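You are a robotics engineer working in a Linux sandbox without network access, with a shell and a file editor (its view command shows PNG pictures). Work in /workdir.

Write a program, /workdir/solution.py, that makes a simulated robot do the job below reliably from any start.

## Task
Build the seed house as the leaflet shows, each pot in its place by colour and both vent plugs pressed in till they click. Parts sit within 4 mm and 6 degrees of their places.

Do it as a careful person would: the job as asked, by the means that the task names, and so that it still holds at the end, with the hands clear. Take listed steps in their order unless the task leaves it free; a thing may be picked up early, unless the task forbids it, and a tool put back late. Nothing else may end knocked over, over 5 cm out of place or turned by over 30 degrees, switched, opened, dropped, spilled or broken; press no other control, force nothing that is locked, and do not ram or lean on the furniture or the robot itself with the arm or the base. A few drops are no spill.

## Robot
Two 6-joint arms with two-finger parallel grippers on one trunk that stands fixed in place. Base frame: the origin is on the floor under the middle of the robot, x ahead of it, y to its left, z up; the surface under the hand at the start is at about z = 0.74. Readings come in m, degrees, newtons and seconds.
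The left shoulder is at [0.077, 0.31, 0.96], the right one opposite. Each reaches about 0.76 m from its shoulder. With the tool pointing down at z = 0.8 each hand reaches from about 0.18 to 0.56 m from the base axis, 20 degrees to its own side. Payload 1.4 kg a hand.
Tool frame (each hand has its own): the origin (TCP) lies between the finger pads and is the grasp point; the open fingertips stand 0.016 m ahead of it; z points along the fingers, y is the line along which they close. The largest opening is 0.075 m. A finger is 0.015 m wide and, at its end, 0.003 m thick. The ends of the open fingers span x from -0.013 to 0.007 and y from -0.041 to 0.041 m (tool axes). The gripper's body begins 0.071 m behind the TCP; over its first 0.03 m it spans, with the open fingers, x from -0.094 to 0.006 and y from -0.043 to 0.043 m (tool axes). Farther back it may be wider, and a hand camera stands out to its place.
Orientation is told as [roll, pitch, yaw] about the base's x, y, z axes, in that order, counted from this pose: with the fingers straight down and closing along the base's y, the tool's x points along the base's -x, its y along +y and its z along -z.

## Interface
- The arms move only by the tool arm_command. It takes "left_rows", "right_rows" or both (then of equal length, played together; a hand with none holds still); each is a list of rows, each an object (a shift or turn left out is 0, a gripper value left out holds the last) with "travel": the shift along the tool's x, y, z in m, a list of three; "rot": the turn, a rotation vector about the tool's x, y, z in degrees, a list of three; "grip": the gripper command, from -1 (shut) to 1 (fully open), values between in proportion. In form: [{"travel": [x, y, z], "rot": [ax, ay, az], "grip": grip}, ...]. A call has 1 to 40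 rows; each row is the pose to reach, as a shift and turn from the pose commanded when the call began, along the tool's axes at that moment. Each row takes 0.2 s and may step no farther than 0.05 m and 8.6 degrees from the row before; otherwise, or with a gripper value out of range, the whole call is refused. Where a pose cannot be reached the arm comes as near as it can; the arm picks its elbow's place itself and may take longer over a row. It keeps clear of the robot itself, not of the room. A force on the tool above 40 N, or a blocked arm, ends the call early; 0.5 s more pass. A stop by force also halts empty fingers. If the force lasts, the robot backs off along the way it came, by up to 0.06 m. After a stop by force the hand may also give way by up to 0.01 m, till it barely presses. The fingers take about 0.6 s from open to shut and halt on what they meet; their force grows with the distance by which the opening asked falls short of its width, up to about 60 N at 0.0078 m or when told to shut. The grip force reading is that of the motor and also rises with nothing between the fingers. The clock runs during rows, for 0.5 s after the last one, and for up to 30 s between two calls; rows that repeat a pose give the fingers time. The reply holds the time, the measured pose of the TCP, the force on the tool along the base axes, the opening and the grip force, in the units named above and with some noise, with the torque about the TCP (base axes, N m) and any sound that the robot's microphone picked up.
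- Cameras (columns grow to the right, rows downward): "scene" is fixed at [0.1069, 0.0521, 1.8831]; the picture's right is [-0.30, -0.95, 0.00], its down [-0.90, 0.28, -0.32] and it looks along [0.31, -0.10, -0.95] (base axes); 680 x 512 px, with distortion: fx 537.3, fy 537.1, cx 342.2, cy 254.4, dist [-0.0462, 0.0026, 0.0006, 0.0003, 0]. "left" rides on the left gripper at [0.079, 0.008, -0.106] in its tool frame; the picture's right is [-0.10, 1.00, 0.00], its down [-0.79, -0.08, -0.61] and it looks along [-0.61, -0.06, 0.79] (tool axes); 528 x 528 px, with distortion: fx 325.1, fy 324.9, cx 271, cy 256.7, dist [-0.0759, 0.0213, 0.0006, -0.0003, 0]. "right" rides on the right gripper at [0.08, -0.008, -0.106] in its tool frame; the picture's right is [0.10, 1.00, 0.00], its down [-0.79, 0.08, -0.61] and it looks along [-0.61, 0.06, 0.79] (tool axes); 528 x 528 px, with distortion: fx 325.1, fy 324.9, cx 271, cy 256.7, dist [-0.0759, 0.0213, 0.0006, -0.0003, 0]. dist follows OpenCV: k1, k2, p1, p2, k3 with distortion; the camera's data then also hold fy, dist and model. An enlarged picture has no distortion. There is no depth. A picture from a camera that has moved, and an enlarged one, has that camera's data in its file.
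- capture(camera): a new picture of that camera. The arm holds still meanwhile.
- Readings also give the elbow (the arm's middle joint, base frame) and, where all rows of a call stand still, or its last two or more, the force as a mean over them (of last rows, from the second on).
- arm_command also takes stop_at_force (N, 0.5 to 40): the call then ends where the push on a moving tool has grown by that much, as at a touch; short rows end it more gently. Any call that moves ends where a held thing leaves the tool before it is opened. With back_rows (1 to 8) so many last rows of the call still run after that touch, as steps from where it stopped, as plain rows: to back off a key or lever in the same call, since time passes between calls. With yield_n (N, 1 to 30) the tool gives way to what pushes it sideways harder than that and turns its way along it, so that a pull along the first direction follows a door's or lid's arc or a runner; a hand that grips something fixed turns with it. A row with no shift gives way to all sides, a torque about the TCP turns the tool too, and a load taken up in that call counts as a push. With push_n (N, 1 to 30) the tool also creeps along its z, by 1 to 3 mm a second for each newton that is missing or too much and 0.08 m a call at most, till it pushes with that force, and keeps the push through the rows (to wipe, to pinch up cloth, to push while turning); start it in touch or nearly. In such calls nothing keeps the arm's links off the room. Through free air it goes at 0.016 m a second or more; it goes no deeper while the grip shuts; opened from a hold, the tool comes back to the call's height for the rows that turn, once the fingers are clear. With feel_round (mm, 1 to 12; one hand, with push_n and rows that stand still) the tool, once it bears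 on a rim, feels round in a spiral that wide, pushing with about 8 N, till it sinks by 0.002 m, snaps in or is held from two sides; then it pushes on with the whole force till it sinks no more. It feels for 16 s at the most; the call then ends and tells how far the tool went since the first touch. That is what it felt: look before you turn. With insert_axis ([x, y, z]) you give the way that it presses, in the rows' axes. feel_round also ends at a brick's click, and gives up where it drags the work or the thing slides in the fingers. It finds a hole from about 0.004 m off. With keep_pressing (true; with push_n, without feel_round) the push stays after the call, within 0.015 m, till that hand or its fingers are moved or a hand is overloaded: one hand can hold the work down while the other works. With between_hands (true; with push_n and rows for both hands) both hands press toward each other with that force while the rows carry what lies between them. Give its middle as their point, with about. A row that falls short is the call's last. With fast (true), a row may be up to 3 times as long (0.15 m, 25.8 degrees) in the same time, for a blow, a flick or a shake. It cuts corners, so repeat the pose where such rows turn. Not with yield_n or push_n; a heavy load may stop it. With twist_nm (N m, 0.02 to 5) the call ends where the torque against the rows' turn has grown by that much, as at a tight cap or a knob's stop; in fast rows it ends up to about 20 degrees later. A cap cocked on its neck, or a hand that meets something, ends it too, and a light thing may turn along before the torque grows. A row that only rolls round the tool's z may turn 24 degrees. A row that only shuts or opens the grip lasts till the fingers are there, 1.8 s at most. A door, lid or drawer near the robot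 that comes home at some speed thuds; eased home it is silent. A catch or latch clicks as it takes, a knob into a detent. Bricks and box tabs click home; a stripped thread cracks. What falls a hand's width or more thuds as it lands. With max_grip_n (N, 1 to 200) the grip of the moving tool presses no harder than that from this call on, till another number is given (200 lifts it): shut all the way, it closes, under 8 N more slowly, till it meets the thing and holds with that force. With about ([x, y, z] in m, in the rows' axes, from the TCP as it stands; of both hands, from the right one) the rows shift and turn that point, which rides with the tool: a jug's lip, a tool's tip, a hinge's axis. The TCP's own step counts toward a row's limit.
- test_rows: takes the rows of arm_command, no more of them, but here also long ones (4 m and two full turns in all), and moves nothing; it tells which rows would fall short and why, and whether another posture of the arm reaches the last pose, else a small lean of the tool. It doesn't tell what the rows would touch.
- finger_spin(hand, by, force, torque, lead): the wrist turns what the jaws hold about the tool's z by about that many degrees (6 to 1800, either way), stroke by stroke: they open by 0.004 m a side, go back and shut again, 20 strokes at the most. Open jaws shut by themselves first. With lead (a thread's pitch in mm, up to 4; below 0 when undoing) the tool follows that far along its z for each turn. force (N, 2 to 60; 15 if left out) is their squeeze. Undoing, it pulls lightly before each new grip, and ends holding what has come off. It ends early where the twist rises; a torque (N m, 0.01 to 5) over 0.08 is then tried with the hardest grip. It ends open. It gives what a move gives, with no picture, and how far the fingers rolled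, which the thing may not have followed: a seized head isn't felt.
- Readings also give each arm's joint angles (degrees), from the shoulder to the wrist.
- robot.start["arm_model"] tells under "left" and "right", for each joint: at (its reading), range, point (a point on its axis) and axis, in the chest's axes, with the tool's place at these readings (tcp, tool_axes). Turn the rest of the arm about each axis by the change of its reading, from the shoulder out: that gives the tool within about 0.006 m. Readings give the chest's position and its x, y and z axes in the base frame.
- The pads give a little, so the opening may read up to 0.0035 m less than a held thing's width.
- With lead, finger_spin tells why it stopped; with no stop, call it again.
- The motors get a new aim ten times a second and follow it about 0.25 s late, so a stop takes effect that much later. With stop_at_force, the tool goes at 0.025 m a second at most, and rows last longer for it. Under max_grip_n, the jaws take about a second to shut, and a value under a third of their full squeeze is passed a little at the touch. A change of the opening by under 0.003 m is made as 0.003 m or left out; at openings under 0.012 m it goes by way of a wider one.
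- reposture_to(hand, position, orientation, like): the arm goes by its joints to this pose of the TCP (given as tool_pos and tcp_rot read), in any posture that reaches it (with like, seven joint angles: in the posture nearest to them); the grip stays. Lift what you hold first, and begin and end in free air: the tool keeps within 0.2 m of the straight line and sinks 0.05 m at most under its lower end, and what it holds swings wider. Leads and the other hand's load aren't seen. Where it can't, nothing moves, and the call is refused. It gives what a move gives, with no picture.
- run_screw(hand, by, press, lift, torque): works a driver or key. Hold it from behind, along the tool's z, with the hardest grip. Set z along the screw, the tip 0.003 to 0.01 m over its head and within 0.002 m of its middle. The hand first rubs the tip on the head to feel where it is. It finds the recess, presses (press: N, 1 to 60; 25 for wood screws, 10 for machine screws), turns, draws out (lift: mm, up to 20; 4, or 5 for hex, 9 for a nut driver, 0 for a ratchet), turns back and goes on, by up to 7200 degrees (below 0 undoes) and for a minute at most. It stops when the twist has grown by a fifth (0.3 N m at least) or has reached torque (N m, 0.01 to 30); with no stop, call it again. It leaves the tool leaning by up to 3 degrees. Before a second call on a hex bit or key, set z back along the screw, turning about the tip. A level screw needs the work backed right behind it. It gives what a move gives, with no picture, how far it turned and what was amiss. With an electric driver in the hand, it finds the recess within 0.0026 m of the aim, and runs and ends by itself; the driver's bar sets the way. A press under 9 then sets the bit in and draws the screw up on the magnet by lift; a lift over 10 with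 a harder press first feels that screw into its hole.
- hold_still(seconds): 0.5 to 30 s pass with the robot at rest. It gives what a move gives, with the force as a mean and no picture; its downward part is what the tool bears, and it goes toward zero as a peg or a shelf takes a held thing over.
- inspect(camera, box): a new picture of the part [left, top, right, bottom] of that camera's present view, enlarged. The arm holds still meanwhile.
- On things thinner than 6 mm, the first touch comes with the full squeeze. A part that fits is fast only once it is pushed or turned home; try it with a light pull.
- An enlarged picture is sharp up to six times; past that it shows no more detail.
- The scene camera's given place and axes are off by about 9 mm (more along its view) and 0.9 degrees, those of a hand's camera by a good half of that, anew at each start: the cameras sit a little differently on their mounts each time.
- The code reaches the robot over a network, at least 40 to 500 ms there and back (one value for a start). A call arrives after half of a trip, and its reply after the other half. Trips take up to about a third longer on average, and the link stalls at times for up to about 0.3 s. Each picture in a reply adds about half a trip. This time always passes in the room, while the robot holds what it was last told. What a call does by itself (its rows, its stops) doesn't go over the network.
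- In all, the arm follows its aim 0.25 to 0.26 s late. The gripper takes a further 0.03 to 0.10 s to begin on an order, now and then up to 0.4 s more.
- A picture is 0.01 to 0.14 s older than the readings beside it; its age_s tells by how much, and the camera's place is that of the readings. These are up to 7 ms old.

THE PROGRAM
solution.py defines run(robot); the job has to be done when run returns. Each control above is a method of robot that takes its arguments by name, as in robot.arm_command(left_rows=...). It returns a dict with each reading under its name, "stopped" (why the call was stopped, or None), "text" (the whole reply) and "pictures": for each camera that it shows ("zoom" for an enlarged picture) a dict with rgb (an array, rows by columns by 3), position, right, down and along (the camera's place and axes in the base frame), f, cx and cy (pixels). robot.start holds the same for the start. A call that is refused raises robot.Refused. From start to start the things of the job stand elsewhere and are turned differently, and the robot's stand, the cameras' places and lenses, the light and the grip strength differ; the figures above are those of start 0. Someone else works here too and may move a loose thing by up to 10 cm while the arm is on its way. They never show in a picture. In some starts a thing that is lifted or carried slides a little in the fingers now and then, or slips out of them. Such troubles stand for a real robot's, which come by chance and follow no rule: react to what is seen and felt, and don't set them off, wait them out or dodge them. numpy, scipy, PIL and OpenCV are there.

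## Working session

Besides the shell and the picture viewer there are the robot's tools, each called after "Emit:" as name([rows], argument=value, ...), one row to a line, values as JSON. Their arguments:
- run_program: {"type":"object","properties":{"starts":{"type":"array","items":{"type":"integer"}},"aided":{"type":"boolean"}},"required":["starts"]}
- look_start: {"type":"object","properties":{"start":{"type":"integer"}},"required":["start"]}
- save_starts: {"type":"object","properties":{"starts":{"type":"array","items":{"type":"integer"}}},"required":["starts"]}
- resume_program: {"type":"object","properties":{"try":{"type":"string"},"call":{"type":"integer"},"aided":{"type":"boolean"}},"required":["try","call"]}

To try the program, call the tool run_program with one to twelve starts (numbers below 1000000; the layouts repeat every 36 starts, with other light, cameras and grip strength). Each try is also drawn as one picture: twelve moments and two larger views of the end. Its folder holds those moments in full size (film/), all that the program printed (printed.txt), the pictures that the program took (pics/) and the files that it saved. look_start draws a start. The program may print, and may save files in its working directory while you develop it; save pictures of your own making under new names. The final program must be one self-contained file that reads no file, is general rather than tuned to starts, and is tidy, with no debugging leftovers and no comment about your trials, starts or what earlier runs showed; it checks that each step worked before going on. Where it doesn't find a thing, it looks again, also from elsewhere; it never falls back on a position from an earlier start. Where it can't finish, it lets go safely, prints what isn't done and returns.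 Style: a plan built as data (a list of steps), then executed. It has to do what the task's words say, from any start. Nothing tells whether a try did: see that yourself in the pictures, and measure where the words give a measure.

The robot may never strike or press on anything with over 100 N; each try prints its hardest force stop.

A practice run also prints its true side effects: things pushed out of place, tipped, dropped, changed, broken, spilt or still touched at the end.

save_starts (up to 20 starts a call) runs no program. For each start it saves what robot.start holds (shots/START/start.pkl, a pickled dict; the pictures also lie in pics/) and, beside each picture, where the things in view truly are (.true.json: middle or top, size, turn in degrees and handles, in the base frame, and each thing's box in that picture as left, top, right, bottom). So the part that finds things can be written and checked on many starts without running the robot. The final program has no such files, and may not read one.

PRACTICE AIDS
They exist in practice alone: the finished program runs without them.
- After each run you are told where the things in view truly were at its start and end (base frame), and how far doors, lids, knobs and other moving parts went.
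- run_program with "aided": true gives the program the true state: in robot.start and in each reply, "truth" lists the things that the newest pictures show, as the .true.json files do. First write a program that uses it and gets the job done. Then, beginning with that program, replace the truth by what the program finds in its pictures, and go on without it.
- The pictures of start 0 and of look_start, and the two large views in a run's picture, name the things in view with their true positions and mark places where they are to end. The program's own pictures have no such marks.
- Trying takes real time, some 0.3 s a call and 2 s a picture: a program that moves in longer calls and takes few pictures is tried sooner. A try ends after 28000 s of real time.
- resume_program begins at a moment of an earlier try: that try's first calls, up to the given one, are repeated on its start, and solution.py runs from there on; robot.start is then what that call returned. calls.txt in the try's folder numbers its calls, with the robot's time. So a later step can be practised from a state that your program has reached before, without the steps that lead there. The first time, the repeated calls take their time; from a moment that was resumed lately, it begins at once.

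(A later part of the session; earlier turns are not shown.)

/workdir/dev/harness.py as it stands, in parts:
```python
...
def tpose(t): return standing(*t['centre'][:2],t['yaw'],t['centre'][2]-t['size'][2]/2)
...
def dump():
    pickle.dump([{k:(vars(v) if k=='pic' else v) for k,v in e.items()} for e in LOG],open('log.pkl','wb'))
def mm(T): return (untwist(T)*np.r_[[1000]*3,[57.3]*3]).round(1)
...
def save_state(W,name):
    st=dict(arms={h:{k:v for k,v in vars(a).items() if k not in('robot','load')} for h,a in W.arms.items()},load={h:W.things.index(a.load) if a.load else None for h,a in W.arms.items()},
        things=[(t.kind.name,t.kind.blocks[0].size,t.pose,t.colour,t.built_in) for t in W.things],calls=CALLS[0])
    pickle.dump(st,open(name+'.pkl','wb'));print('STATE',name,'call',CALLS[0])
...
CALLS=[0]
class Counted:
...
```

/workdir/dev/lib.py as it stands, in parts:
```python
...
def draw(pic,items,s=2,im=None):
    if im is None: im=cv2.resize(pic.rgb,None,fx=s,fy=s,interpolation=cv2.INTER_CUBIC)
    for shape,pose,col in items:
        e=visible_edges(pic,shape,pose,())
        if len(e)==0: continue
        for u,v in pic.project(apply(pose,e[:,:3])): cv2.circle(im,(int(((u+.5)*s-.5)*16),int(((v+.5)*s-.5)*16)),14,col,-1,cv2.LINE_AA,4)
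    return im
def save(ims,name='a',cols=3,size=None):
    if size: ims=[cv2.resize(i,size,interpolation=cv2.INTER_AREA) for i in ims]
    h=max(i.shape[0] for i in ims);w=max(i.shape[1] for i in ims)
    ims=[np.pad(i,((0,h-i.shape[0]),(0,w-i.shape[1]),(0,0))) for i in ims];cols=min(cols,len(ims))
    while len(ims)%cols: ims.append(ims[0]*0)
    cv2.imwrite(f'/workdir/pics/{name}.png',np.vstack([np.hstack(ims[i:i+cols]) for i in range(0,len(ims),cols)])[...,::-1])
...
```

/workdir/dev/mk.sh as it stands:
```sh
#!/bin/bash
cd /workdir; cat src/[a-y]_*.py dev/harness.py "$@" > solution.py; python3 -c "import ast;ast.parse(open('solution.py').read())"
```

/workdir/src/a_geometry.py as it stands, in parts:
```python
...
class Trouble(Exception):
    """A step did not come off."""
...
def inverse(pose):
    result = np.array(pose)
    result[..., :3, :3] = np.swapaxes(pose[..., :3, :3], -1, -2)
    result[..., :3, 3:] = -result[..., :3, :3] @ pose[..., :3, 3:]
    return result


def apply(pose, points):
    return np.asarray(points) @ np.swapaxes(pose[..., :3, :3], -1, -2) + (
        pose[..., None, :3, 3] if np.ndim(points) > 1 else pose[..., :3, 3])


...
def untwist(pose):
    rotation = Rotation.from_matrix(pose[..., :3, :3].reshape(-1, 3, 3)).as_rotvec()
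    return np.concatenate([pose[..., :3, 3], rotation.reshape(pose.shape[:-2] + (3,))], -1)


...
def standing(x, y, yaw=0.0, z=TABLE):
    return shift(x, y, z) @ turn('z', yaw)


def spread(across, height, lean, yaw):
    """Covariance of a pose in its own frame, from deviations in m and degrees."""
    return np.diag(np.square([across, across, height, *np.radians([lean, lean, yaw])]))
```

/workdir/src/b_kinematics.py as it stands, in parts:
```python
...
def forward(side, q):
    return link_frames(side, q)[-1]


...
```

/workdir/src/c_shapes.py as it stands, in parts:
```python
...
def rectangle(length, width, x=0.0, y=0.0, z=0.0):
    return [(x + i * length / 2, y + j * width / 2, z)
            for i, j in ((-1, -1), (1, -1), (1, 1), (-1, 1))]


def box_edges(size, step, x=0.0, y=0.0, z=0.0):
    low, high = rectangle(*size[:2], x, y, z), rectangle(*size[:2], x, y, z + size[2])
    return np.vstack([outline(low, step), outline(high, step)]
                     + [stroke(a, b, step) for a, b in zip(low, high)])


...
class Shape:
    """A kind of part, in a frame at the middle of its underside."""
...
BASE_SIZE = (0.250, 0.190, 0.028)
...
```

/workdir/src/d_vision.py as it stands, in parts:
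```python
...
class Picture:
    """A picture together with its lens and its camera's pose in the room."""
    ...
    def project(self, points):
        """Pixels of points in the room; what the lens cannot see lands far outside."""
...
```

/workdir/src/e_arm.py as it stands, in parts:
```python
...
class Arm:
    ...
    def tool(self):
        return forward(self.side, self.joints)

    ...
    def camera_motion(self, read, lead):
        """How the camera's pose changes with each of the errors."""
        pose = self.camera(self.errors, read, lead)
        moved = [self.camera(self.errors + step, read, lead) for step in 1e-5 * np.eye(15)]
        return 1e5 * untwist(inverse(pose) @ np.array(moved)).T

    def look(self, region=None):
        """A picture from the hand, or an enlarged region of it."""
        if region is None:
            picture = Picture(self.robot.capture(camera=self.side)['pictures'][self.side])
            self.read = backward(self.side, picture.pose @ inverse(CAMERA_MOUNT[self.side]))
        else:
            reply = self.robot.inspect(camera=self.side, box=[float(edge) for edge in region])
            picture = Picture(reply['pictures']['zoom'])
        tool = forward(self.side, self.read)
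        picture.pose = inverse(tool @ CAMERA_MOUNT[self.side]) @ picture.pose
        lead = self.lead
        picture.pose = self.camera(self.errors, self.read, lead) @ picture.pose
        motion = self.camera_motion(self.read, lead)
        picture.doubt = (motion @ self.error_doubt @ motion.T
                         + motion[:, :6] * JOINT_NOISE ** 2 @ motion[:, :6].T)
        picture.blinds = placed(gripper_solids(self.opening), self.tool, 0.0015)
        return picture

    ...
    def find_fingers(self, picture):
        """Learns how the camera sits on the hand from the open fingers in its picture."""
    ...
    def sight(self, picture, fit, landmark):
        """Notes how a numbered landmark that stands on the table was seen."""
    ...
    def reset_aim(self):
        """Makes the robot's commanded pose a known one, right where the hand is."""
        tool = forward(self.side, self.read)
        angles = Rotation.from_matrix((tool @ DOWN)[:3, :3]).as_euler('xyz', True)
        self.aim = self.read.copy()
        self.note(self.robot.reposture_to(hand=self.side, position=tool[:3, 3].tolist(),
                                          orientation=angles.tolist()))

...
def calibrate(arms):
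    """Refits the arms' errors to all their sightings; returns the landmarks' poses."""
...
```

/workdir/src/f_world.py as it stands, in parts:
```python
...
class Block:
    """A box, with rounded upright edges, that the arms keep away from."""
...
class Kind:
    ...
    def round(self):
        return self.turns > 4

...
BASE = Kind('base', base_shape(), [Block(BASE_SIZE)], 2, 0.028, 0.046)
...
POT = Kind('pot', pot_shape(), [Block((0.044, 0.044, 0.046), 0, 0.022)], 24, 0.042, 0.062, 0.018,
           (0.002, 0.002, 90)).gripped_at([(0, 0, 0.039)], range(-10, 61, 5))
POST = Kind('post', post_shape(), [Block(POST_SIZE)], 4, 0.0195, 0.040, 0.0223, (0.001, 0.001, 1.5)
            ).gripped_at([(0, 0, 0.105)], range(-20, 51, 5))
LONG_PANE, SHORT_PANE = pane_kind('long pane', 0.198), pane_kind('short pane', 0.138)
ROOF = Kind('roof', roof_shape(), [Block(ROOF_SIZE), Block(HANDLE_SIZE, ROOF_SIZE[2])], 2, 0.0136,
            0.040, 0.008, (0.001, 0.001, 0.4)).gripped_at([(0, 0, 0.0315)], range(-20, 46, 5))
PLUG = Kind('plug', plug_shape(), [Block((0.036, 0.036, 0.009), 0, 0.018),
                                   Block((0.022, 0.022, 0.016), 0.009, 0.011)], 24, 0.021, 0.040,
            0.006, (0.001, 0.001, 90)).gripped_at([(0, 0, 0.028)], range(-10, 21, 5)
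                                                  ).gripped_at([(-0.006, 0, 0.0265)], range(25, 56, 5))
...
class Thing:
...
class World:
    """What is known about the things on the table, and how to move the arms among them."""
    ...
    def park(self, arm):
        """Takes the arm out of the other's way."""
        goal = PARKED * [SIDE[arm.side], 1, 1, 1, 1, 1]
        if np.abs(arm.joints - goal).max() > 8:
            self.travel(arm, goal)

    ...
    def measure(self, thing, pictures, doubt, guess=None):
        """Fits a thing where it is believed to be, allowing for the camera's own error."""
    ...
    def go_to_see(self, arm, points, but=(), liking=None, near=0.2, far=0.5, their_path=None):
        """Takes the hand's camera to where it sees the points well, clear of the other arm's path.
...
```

View /workdir/start0/pics/000_scene.png

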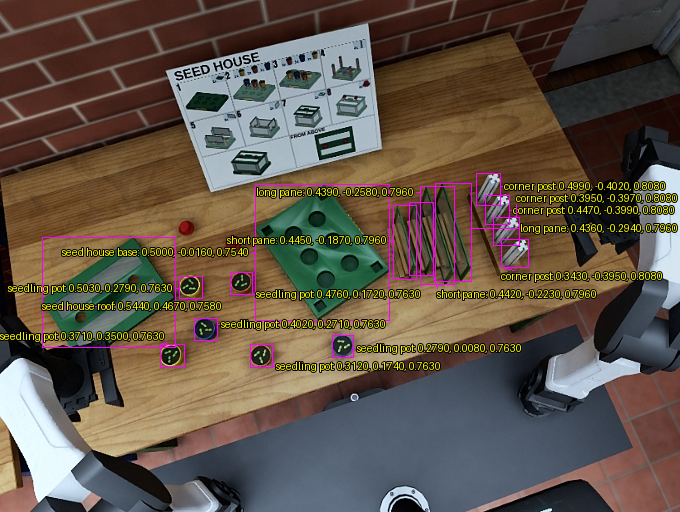

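```bash
cd /workdir && df -h . | tail -1; du -sh runs; python3 - <<'E'
import cv2,numpy as np
ims=[cv2.imread(f'shots/{s}/pics/000_{c}.png') for s,c in [(0,'left'),(0,'right'),(7,'left'),(7,'right'),(15,'left'),(15,'right')]]
cv2.imwrite('pics/a.png',np.vstack([np.hstack(ims[:3]),np.hstack(ims[3:])]))
E
cat src_old/z*.py 2>/dev/null | head -5; ls src_old; grep -n "def calib" -A28 src_old/harness.py 2>/dev/null | head -60; cat dev/x2.py | head -40
```

```text
/dev/vda        252G  2.8G   79G   4% /
1.2G	runs
a_geometry.py
b_kinematics.py
c_shapes.py
d_vision.py
e_arm.py
f_world.py
h_skills.py
def run(robot):
    robot=Counted(robot)
    try:
        W=aided_world(robot,[(.582,.169),(.653,.263)]);L,R=W.arms['left'],W.arms['right'];B=W.all(BASE)[0]
        save_state(W,'cal')
        for yaw in (0,180):
            g=turn('z',yaw)@shift(0,0,.033)@DOWN;print(backward('right',B.pose@g))
        g=shift(0,0,.033)@turn('y',-15)@DOWN
        take(W,R,B,g,.004)
        print('force',robot.hold_still(seconds=1)['right_mean force'])
        goal=standing(.40,-.015,0)
        R.follow([R.line(R.tool,raised(goal,.004)@inverse(R.in_hand))],.06);R.follow([R.line(R.tool,raised(goal,-.001)@inverse(R.in_hand))],.04)
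        let_go(W,R);R.follow([R.line(R.tool,raised(R.tool,.08))],rest=2);see(W,R,B,[W.look(R)]);print(B.pose[:3,3],heading(B.pose));park(R)
        save_state(W,'base')
    finally: dump()
```

View /workdir/pics/a.png

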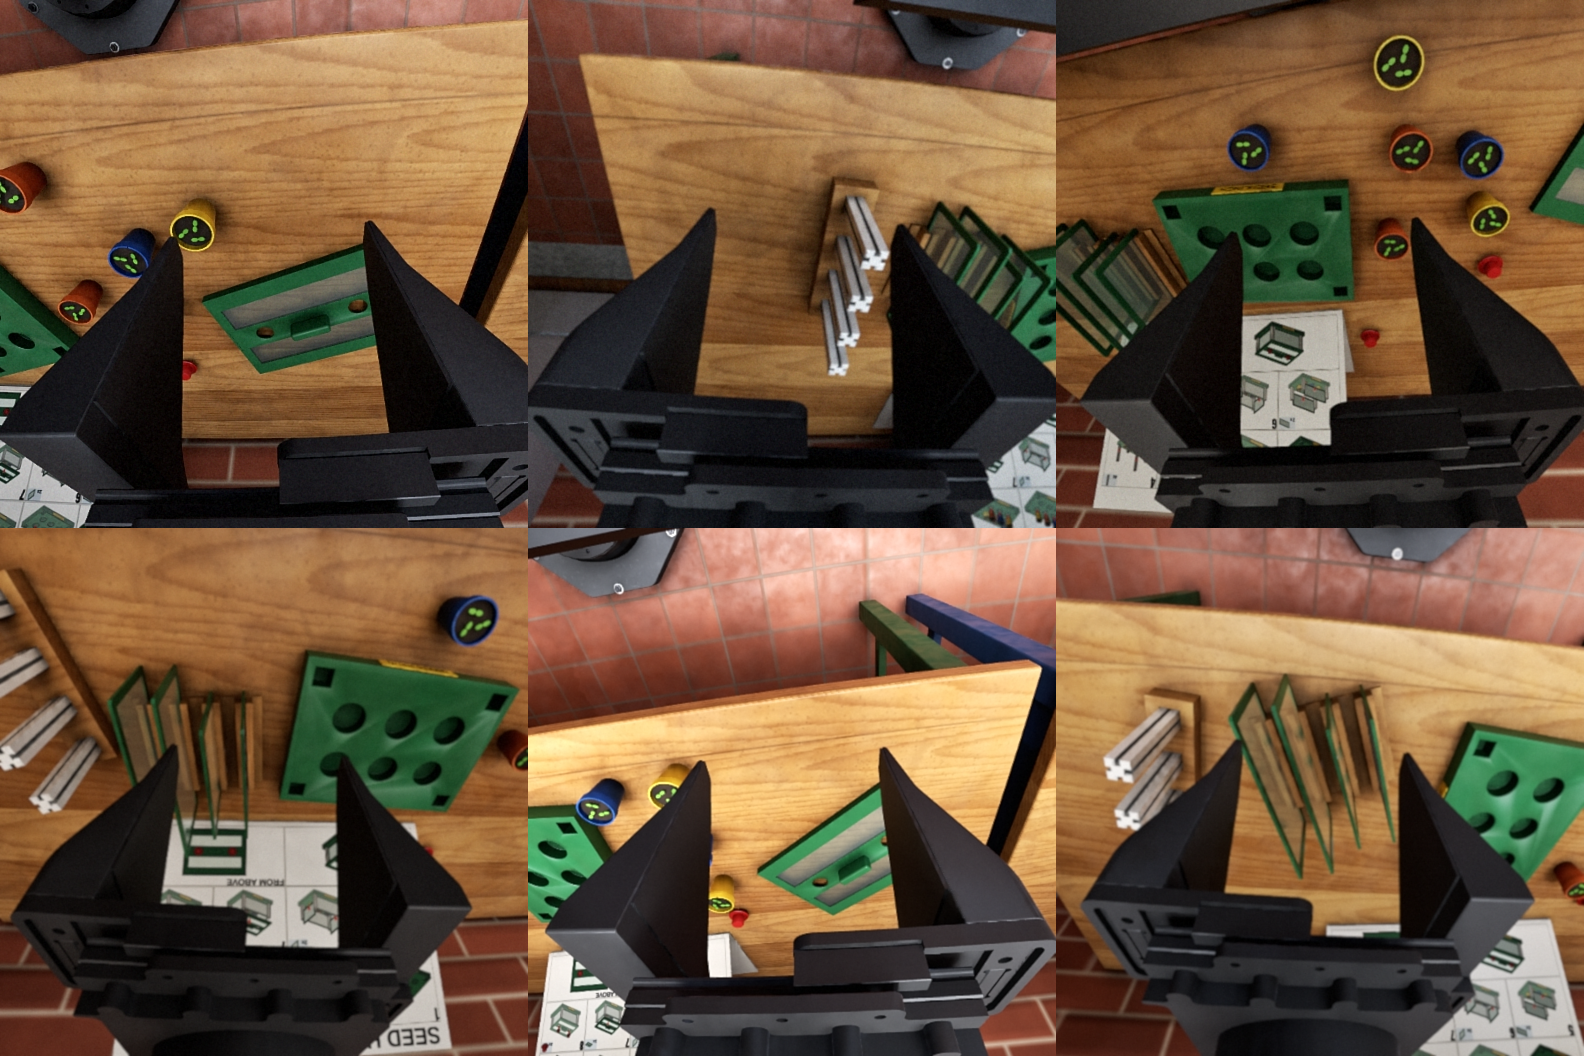

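```bash
cd /workdir && python3 - <<'E'
s=open('src/e_arm.py').read()
s=s.replace("return 1e5 * untwist(inverse(pose) @ np.array(moved)).T","return 1e5 * np.moveaxis(untwist(inverse(pose) @ np.array(moved)), 0, -1)")
s=s.replace('''    def look(self, region=None):''','''    def ignorance(self, joints):
        """How much a landmark seen from these joint angles would tell about the errors."""
        motion = self.camera_motion(joints, 0) / np.array([0.001] * 3 + [0.003] * 3)[:, None]
        return np.linalg.slogdet(np.eye(6) + motion @ self.error_doubt @ motion.swapaxes(-1, -2))[1]

    def look(self, region=None):''')
open('src/e_arm.py','w').write(s)
E
cat > src/g_survey.py <<'E'
# ---------------------------------------------------------------- finding the things

def zone(name, size):
    """A space to keep out of, which hides nothing."""
    return Kind(name, Shape(np.zeros((0, 6)), []), [Block(size)])


UNSEEN = zone('unseen', (0.8, 1.8, 0.16))
FAR_SIDE = zone('far side', (0.4, 1.8, 0.3))


def look_at(world, arm, x, y):
    """A picture of the table around a spot, from well above."""
    points = apply(standing(x, y), rectangle(0.22, 0.22))
    world.go_to_see(arm, points, liking=lambda _, towards: -5 * towards[:, 2], near=0.36, far=0.55)
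    return world.look(arm)[0]


def get_to_know(world, arm):
    """Learns the arm's errors by looking at the base from where they are least known."""
    base = world.base
    for _ in range(12):
        points = apply(base.pose, rectangle(0.22, 0.16, z=BASE_SIZE[2]))
        world.go_to_see(arm, points, [base], near=0.2, far=0.42,
                        liking=lambda joints, towards: arm.ignorance(joints) - 3 * towards[:, 2])
        pictures = world.look(arm)
        fit = world.measure(base, pictures, spread(0.008, 0.002, 0.3, 2))
        if fit.agreement > 0.6:
            arm.sight(pictures[0], fit, 0)
            base.pose = calibrate(world.arms.values())[0]
        if len(arm.sightings) >= 6:
            return
    raise Trouble(f'the {arm.side} hand does not get to see the base')
E
cat > dev/x12.py <<'E'
TRUTH={}
class Truthy(Counted):
    def __getattr__(s,k):
        g=Counted.__getattr__(s,k)
        def h(**kw):
            r=g(**kw)
            for t in r.get('truth') or []: TRUTH[(t['name'],tuple(np.round(t['centre'],2)))]=t
            return r
        return h
SHOTS=[]
def shot(arm,p,tag):
    q=Picture.__new__(Picture);q.__dict__.update(vars(p));q.maps={}
    SHOTS.append(dict(tag=tag,side=arm.side,pic=vars(q),read=arm.read.copy(),lead=arm.lead))
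def run(robot):
    robot=Truthy(robot);t0=time.process_time()
    for t in robot.start['truth']: TRUTH[(t['name'],tuple(np.round(t['centre'],2)))]=t
    W=World(robot);L,R=W.arms['left'],W.arms['right']
    try:
        W.things+=[Thing(UNSEEN,standing(.55,.1)),Thing(FAR_SIDE,standing(.78,.1))]
        for a in(L,R):
            print('fingers',a.side,a.find_fingers(Picture(robot.start['pictures'][a.side])),a.tool[:3,3]);a.reset_aim()
        W.park(L)
        shot(R,look_at(W,R,.42,.03),'first')
        W.base=Thing(BASE,tpose([t for t in TRUTH.values() if t['name']=='seed house base'][0]));W.things.append(W.base);true=W.base.pose
        get_to_know(W,R);print('base R',mm(inverse(true)@W.base.pose),CALLS[0])
        for x,y in((.33,.03),(.6,0),(.45,-.17),(.42,-.38)): shot(R,look_at(W,R,x,y),'survey')
        W.park(R);get_to_know(W,L);print('base L',mm(inverse(true)@W.base.pose),CALLS[0])
        for x,y in((.3,.25),(.6,.22),(.6,.5),(.35,.52)): shot(L,look_at(W,L,x,y),'survey')
        W.go_to_see(L,np.array([(.76,-.1,.9),(.76,.25,.9),(.8,.07,.98),(.7,.07,.78)]),near=.35,far=.6);p=W.look(L)[0];shot(L,p,'leaf')
        hsv=cv2.cvtColor(p.rgb,cv2.COLOR_RGB2HSV);m=((hsv[...,1]<50)&(hsv[...,2]>110)).astype('u1');m=cv2.morphologyEx(m,cv2.MORPH_OPEN,np.ones((3,3)))
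        n,lab,st,_=cv2.connectedComponentsWithStats(cv2.dilate(m,np.ones((7,7))));x,y,w,h=st[1+np.argmax(st[1:,4]),:4];s=max(w,h)/2
        c=np.clip([x+w/2,y+h/2],s,527-s);shot(L,L.look([*c-s,*c+s]),'leafzoom')
        print('errors',L.errors[:9],R.errors[:9],'cpu',time.process_time()-t0,'calls',CALLS[0])
    finally:
        pickle.dump(dict(shots=SHOTS,truth=list(TRUTH.values()),errors={a.side:a.errors for a in(L,R)},base=W.base and W.base.pose),open('data.pkl','wb'))
        if W.base: save_state(W,'cal')
E
dev/mk.sh dev/x12.py
```

```text
(no output)
```

Emit:
run_program(starts=[0,7], aided=true)

```text
start 0: the program ran to its end; ended at 130 s after 49 calls; force stops 0; side effects: none; picture: runs/029_start0/film.png
truly, at the start (base frame, m): seed house base middle [0.5, -0.016, 0.754], turned 17.0 degrees; seedling pot middle [0.279, 0.008, 0.763], turned 113.0 degrees; seedling pot middle [0.476, 0.172, 0.763], turned -38.0 degrees; seedling pot middle [0.371, 0.35, 0.763], turned 139.0 degrees; seedling pot middle [0.503, 0.279, 0.763], turned 78.0 degrees; seedling pot middle [0.402, 0.271, 0.763], turned -133.0 degrees; seedling pot middle [0.312, 0.174, 0.763], turned 158.0 degrees; corner post middle [0.447, -0.399, 0.808], turned -92.0 degrees; corner post middle [0.499, -0.402, 0.808], turned -92.0 degrees; corner post middle [0.395, -0.397, 0.808], turned -92.0 degrees; corner post middle [0.343, -0.395, 0.808], turned -92.0 degrees; long pane middle [0.436, -0.294, 0.796], turned -5.0 degrees; long pane middle [0.439, -0.258, 0.796], turned -5.0 degrees; short pane middle [0.442, -0.223, 0.796], turned -5.0 degrees; short pane middle [0.445, -0.187, 0.796], turned -5.0 degrees; seed house roof middle [0.544, 0.467, 0.758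], turned -71.0 degrees
truly, at the end (base frame, m): seed house base middle [0.5, -0.016, 0.754], turned 17.0 degrees; seedling pot middle [0.279, 0.008, 0.763], turned 113.0 degrees; seedling pot middle [0.476, 0.172, 0.763], turned -38.0 degrees; seedling pot middle [0.371, 0.35, 0.763], turned 139.0 degrees; seedling pot middle [0.503, 0.279, 0.763], turned 78.0 degrees; seedling pot middle [0.402, 0.271, 0.763], turned -133.0 degrees; seedling pot middle [0.312, 0.174, 0.763], turned 158.0 degrees; corner post middle [0.447, -0.399, 0.808], turned -92.0 degrees; corner post middle [0.499, -0.402, 0.808], turned -92.0 degrees; corner post middle [0.395, -0.397, 0.808], turned -92.0 degrees; corner post middle [0.343, -0.395, 0.808], turned -92.0 degrees; long pane middle [0.436, -0.294, 0.796], turned -5.0 degrees; long pane middle [0.439, -0.258, 0.796], turned -5.0 degrees; short pane middle [0.442, -0.223, 0.796], turned -5.0 degrees; short pane middle [0.445, -0.187, 0.796], turned -5.0 degrees; seed house roof middle [0.544, 0.467, 0.758], turned -71.0 degrees
fingers left True [0.28 0.45 0.96]
fingers right True [ 0.25 -0.48  0.99]
base R [-8.   5.4  0.   0.   0.  -0.1] 17
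base L [-6.4 -0.4  0.   0.   0.  -0.6] 38
errors [-0.23  0.15  0.15  1.17 -0.21 -0.07  0.01  0.21 -0.14] [-0.68  0.53  0.02  2.64 -0.47  0.11  0.01  0.28 -0.13] cpu 6.599121879 calls 49
STATE cal call 49

start 7: the program ran to its end; ended at 117 s after 49 calls; force stops 0; side effects: none; picture: runs/029_start7/film.png
truly, at the start (base frame, m): seed house base middle [0.431, -0.055, 0.754], turned -94.0 degrees; seedling pot middle [0.281, -0.023, 0.763], turned -51.0 degrees; seedling pot middle [0.426, 0.122, 0.763], turned -54.0 degrees; seedling pot middle [0.221, 0.137, 0.763], turned 135.0 degrees; seedling pot middle [0.4, 0.238, 0.763], turned 42.0 degrees; seedling pot middle [0.322, 0.219, 0.763], turned 4.0 degrees; seedling pot middle [0.305, 0.146, 0.763], turned 115.0 degrees; corner post middle [0.394, -0.433, 0.808], turned -73.0 degrees; corner post middle [0.444, -0.418, 0.808], turned -73.0 degrees; corner post middle [0.344, -0.449, 0.808], turned -73.0 degrees; corner post middle [0.295, -0.464, 0.808], turned -73.0 degrees; long pane middle [0.45, -0.342, 0.796], turned 3.0 degrees; long pane middle [0.448, -0.306, 0.796], turned 3.0 degrees; short pane middle [0.446, -0.27, 0.796], turned 3.0 degrees; short pane middle [0.444, -0.234, 0.796], turned 3.0 degrees; seed house roof middle [0.374, 0.447, 0.758], turned 70.0 degrees
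truly, at the end (base frame, m): seed house base middle [0.431, -0.055, 0.754], turned -94.0 degrees; seedling pot middle [0.281, -0.023, 0.763], turned -51.0 degrees; seedling pot middle [0.426, 0.122, 0.763], turned -54.0 degrees; seedling pot middle [0.221, 0.137, 0.763], turned 135.0 degrees; seedling pot middle [0.4, 0.238, 0.763], turned 42.0 degrees; seedling pot middle [0.322, 0.219, 0.763], turned 4.0 degrees; seedling pot middle [0.305, 0.146, 0.763], turned 115.0 degrees; corner post middle [0.394, -0.433, 0.808], turned -73.0 degrees; corner post middle [0.444, -0.418, 0.808], turned -73.0 degrees; corner post middle [0.344, -0.449, 0.808], turned -73.0 degrees; corner post middle [0.295, -0.464, 0.808], turned -73.0 degrees; long pane middle [0.45, -0.342, 0.796], turned 3.0 degrees; long pane middle [0.448, -0.306, 0.796], turned 3.0 degrees; short pane middle [0.446, -0.27, 0.796], turned 3.0 degrees; short pane middle [0.444, -0.234, 0.796], turned 3.0 degrees; seed house roof middle [0.374, 0.447, 0.758], turned 70.0 degrees
fingers left True [0.26 0.09 1.02]
fingers right True [ 0.32 -0.23  0.99]
base R [-7.9 -6.1  0.   0.   0.   1.4] 17
base L [ 8.1  6.9  0.   0.   0.  -1.5] 38
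errors [-0.76 -0.11  0.52 -3.12 -1.53  3.93  0.01  0.15 -0.17] [-2.61  0.09  0.53  0.43  2.33  0.29  0.04  0.51 -0.12] cpu 6.5462046890000005 calls 49
STATE cal call 49
```

```bash
cd /workdir; cat runs/029_start7/fits.txt; cat > dev/t28.py <<'E'
exec(open('/workdir/dev/lib.py').read())
def loaddata(p):
    D=pickle.load(open(p+'/data.pkl','rb'))
    for e in D['shots']:
        q=Picture.__new__(Picture);q.__dict__.update(e['pic']);e['pic']=q
    return D
KINDS={'seed house base':BASE,'corner post':POST,'long pane':LONG_PANE,'short pane':SHORT_PANE,'seedling pot':POT,'seed house roof':ROOF,'vent plug':PLUG}
def tpose(t): return standing(*t['centre'][:2],t['yaw'],t['centre'][2]-t['size'][2]/2)
if __name__=='__main__':
    D=loaddata(sys.argv[1])
    for t in D['truth']:
        if t['name'] not in KINDS or 'plug' in t['name']: print(t)
    save([draw(e['pic'],[(KINDS[t['name']].shape,tpose(t),(255,0,255)) for t in D['truth'] if t['name'] in KINDS]*(e['tag']!='leafzoom'),1) for e in D['shots']],'a',4,(480,480))
E
python3 dev/t28.py runs/029_start7
```

```text
   fit ? 0.87 122 [ 0.4 -1.5 -3.6 -0.  -0.1  0. ] #0 call 0
   fit ? 0.84 122 [-4.7 -4.8  4.7  0.4 -0.1 -0. ] #1 call 1
   fit base 0.9 313 [-10.5  12.2  13.7   2.    0.3   1.6] #2 call 7
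   fit base 0.93 361 [ 6.  -5.7 -7.2 -0.3 -0.9 -0.2] #3 call 9
   fit base 0.95 369 [ 0.6  1.8 -0.1  0.1  0.1 -0.1] #4 call 11
   fit base 0.88 355 [-1.9  1.9  0.8  0.1  0.3 -0.3] #5 call 13
   fit base 0.95 365 [ 0.7 -0.3 -1.4  0.1 -0.  -0. ] #6 call 15
   fit base 0.93 350 [-1.1 -0.2 -0.9 -0.1  0.3  0.2] #7 call 17
   fit base 0.97 351 [-11.6   7.1  -4.1  -1.5   2.3   2. ] #8 call 28
   fit base 0.97 315 [-0.2  2.1  3.9 -0.1 -0.3  0.1] #9 call 30
   fit base 0.94 355 [-0.8  0.3  1.  -0.5 -0.1  0.1] #10 call 32
   fit base 0.9 307 [ 1.8 -0.   2.7 -0.3 -0.1 -0.2] #11 call 34
   fit base 0.93 349 [ 2.  -0.2  2.1 -0.1 -0.4 -0.1] #12 call 36
   fit base 0.97 317 [ 1.  -1.8 -0.3 -0.3 -0.2  0.1] #13 call 38
```

View /workdir/pics/a.png

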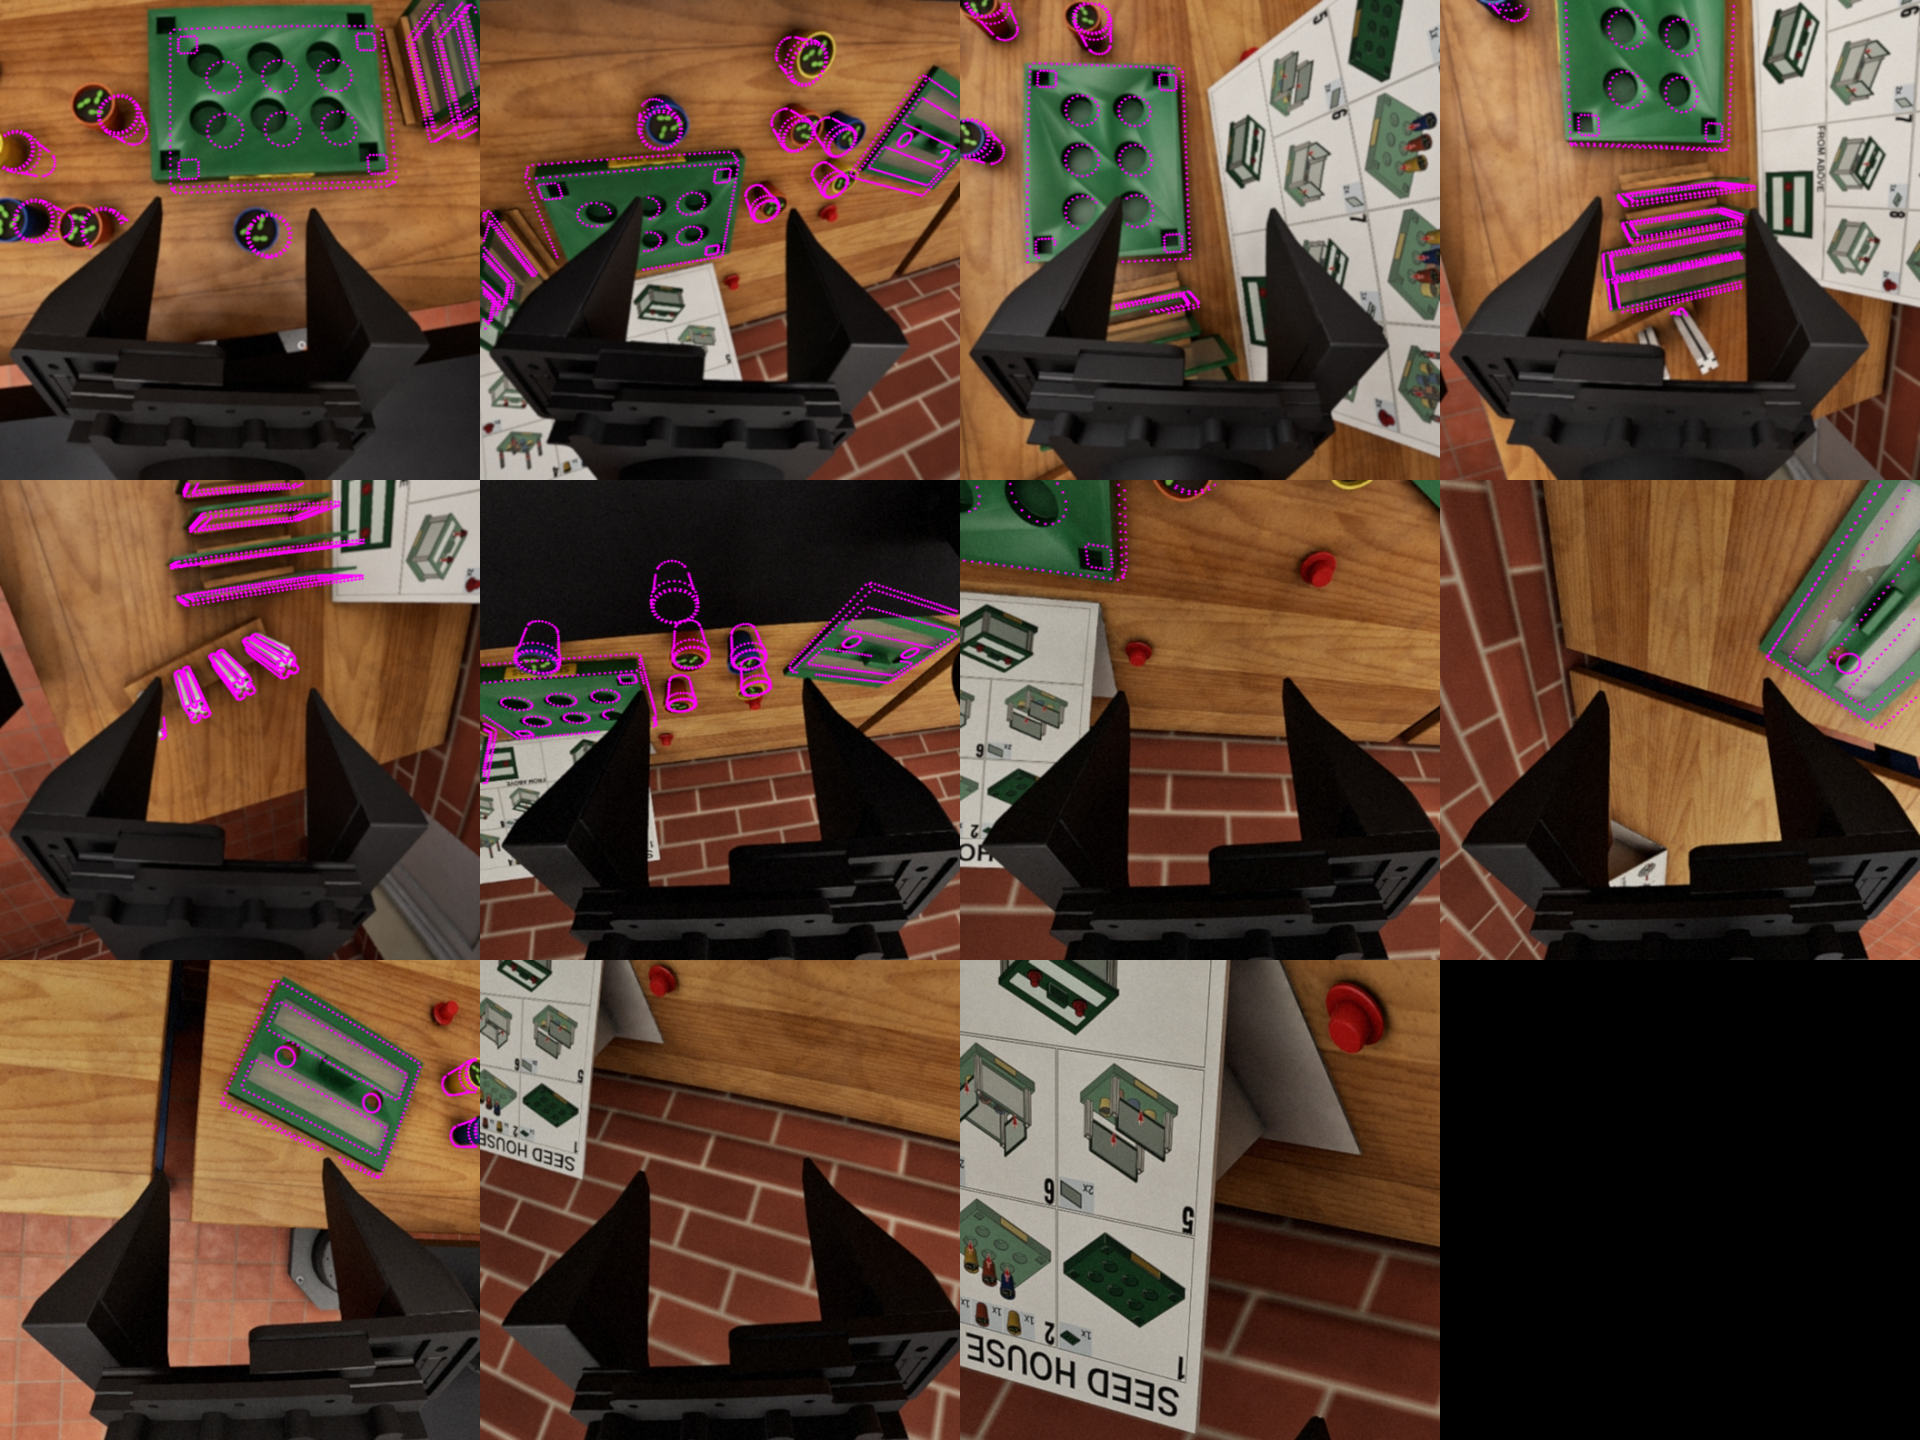

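```bash
cd /workdir && python3 - <<'E'
s=open('src/g_survey.py').read()
s=s.replace('''    points = apply(standing(x, y), rectangle(0.22, 0.22))
    world.go_to_see(arm, points, liking=lambda _, towards: -5 * towards[:, 2], near=0.36, far=0.55)
''','''    def liking(joints, towards):
        return 25 * (forward(arm.side, joints) @ arm.mount)[:, 2, 3] - 4 * towards[:, 2]

    world.go_to_see(arm, apply(standing(x, y), rectangle(0.16, 0.16)), liking=liking, near=0.27, far=0.6)
''')
open('src/g_survey.py','w').write(s)
s=open('dev/x12.py').read()
a=s.index("        W.go_to_see(L,np.array");b=s.index("        print('errors'")
s=s[:a]+'''        W.park(L);p=Picture(robot.capture(camera='scene')['pictures']['scene']);shot(L,p,'scene')
        m=np.zeros(p.rgb.shape[:2],'u1');cv2.fillConvexPoly(m,cv2.convexHull(p.project(box_edges((.3,.8,.26),.1,.76,.07,.74)[:,:3]).astype('i4')),1)
        hsv=cv2.cvtColor(p.rgb,cv2.COLOR_RGB2HSV);m&=((hsv[...,1]<50)&(hsv[...,2]>110)).astype('u1');m=cv2.morphologyEx(m,cv2.MORPH_OPEN,np.ones((3,3)))
        n,lab,st,_=cv2.connectedComponentsWithStats(cv2.dilate(m,np.ones((7,7))))
        if n>1:
            x,y,w,h=st[1+np.argmax(st[1:,4]),:4];shot(L,Picture(robot.inspect(camera='scene',box=[int(x),int(y),int(x+w),int(y+h)])['pictures']['zoom']),'leafzoom')
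'''+s[b:]
s=s.replace("((.33,.03),(.6,0),(.45,-.17),(.42,-.38))","((.3,0),(.58,-.05),(.42,-.2),(.42,-.4))").replace("((.3,.25),(.6,.22),(.6,.5),(.35,.52))","((.3,.25),(.6,.2),(.6,.48),(.35,.52))")
open('dev/x12.py','w').write(s)
E
dev/mk.sh dev/x12.py
```

```text
(no output)
```

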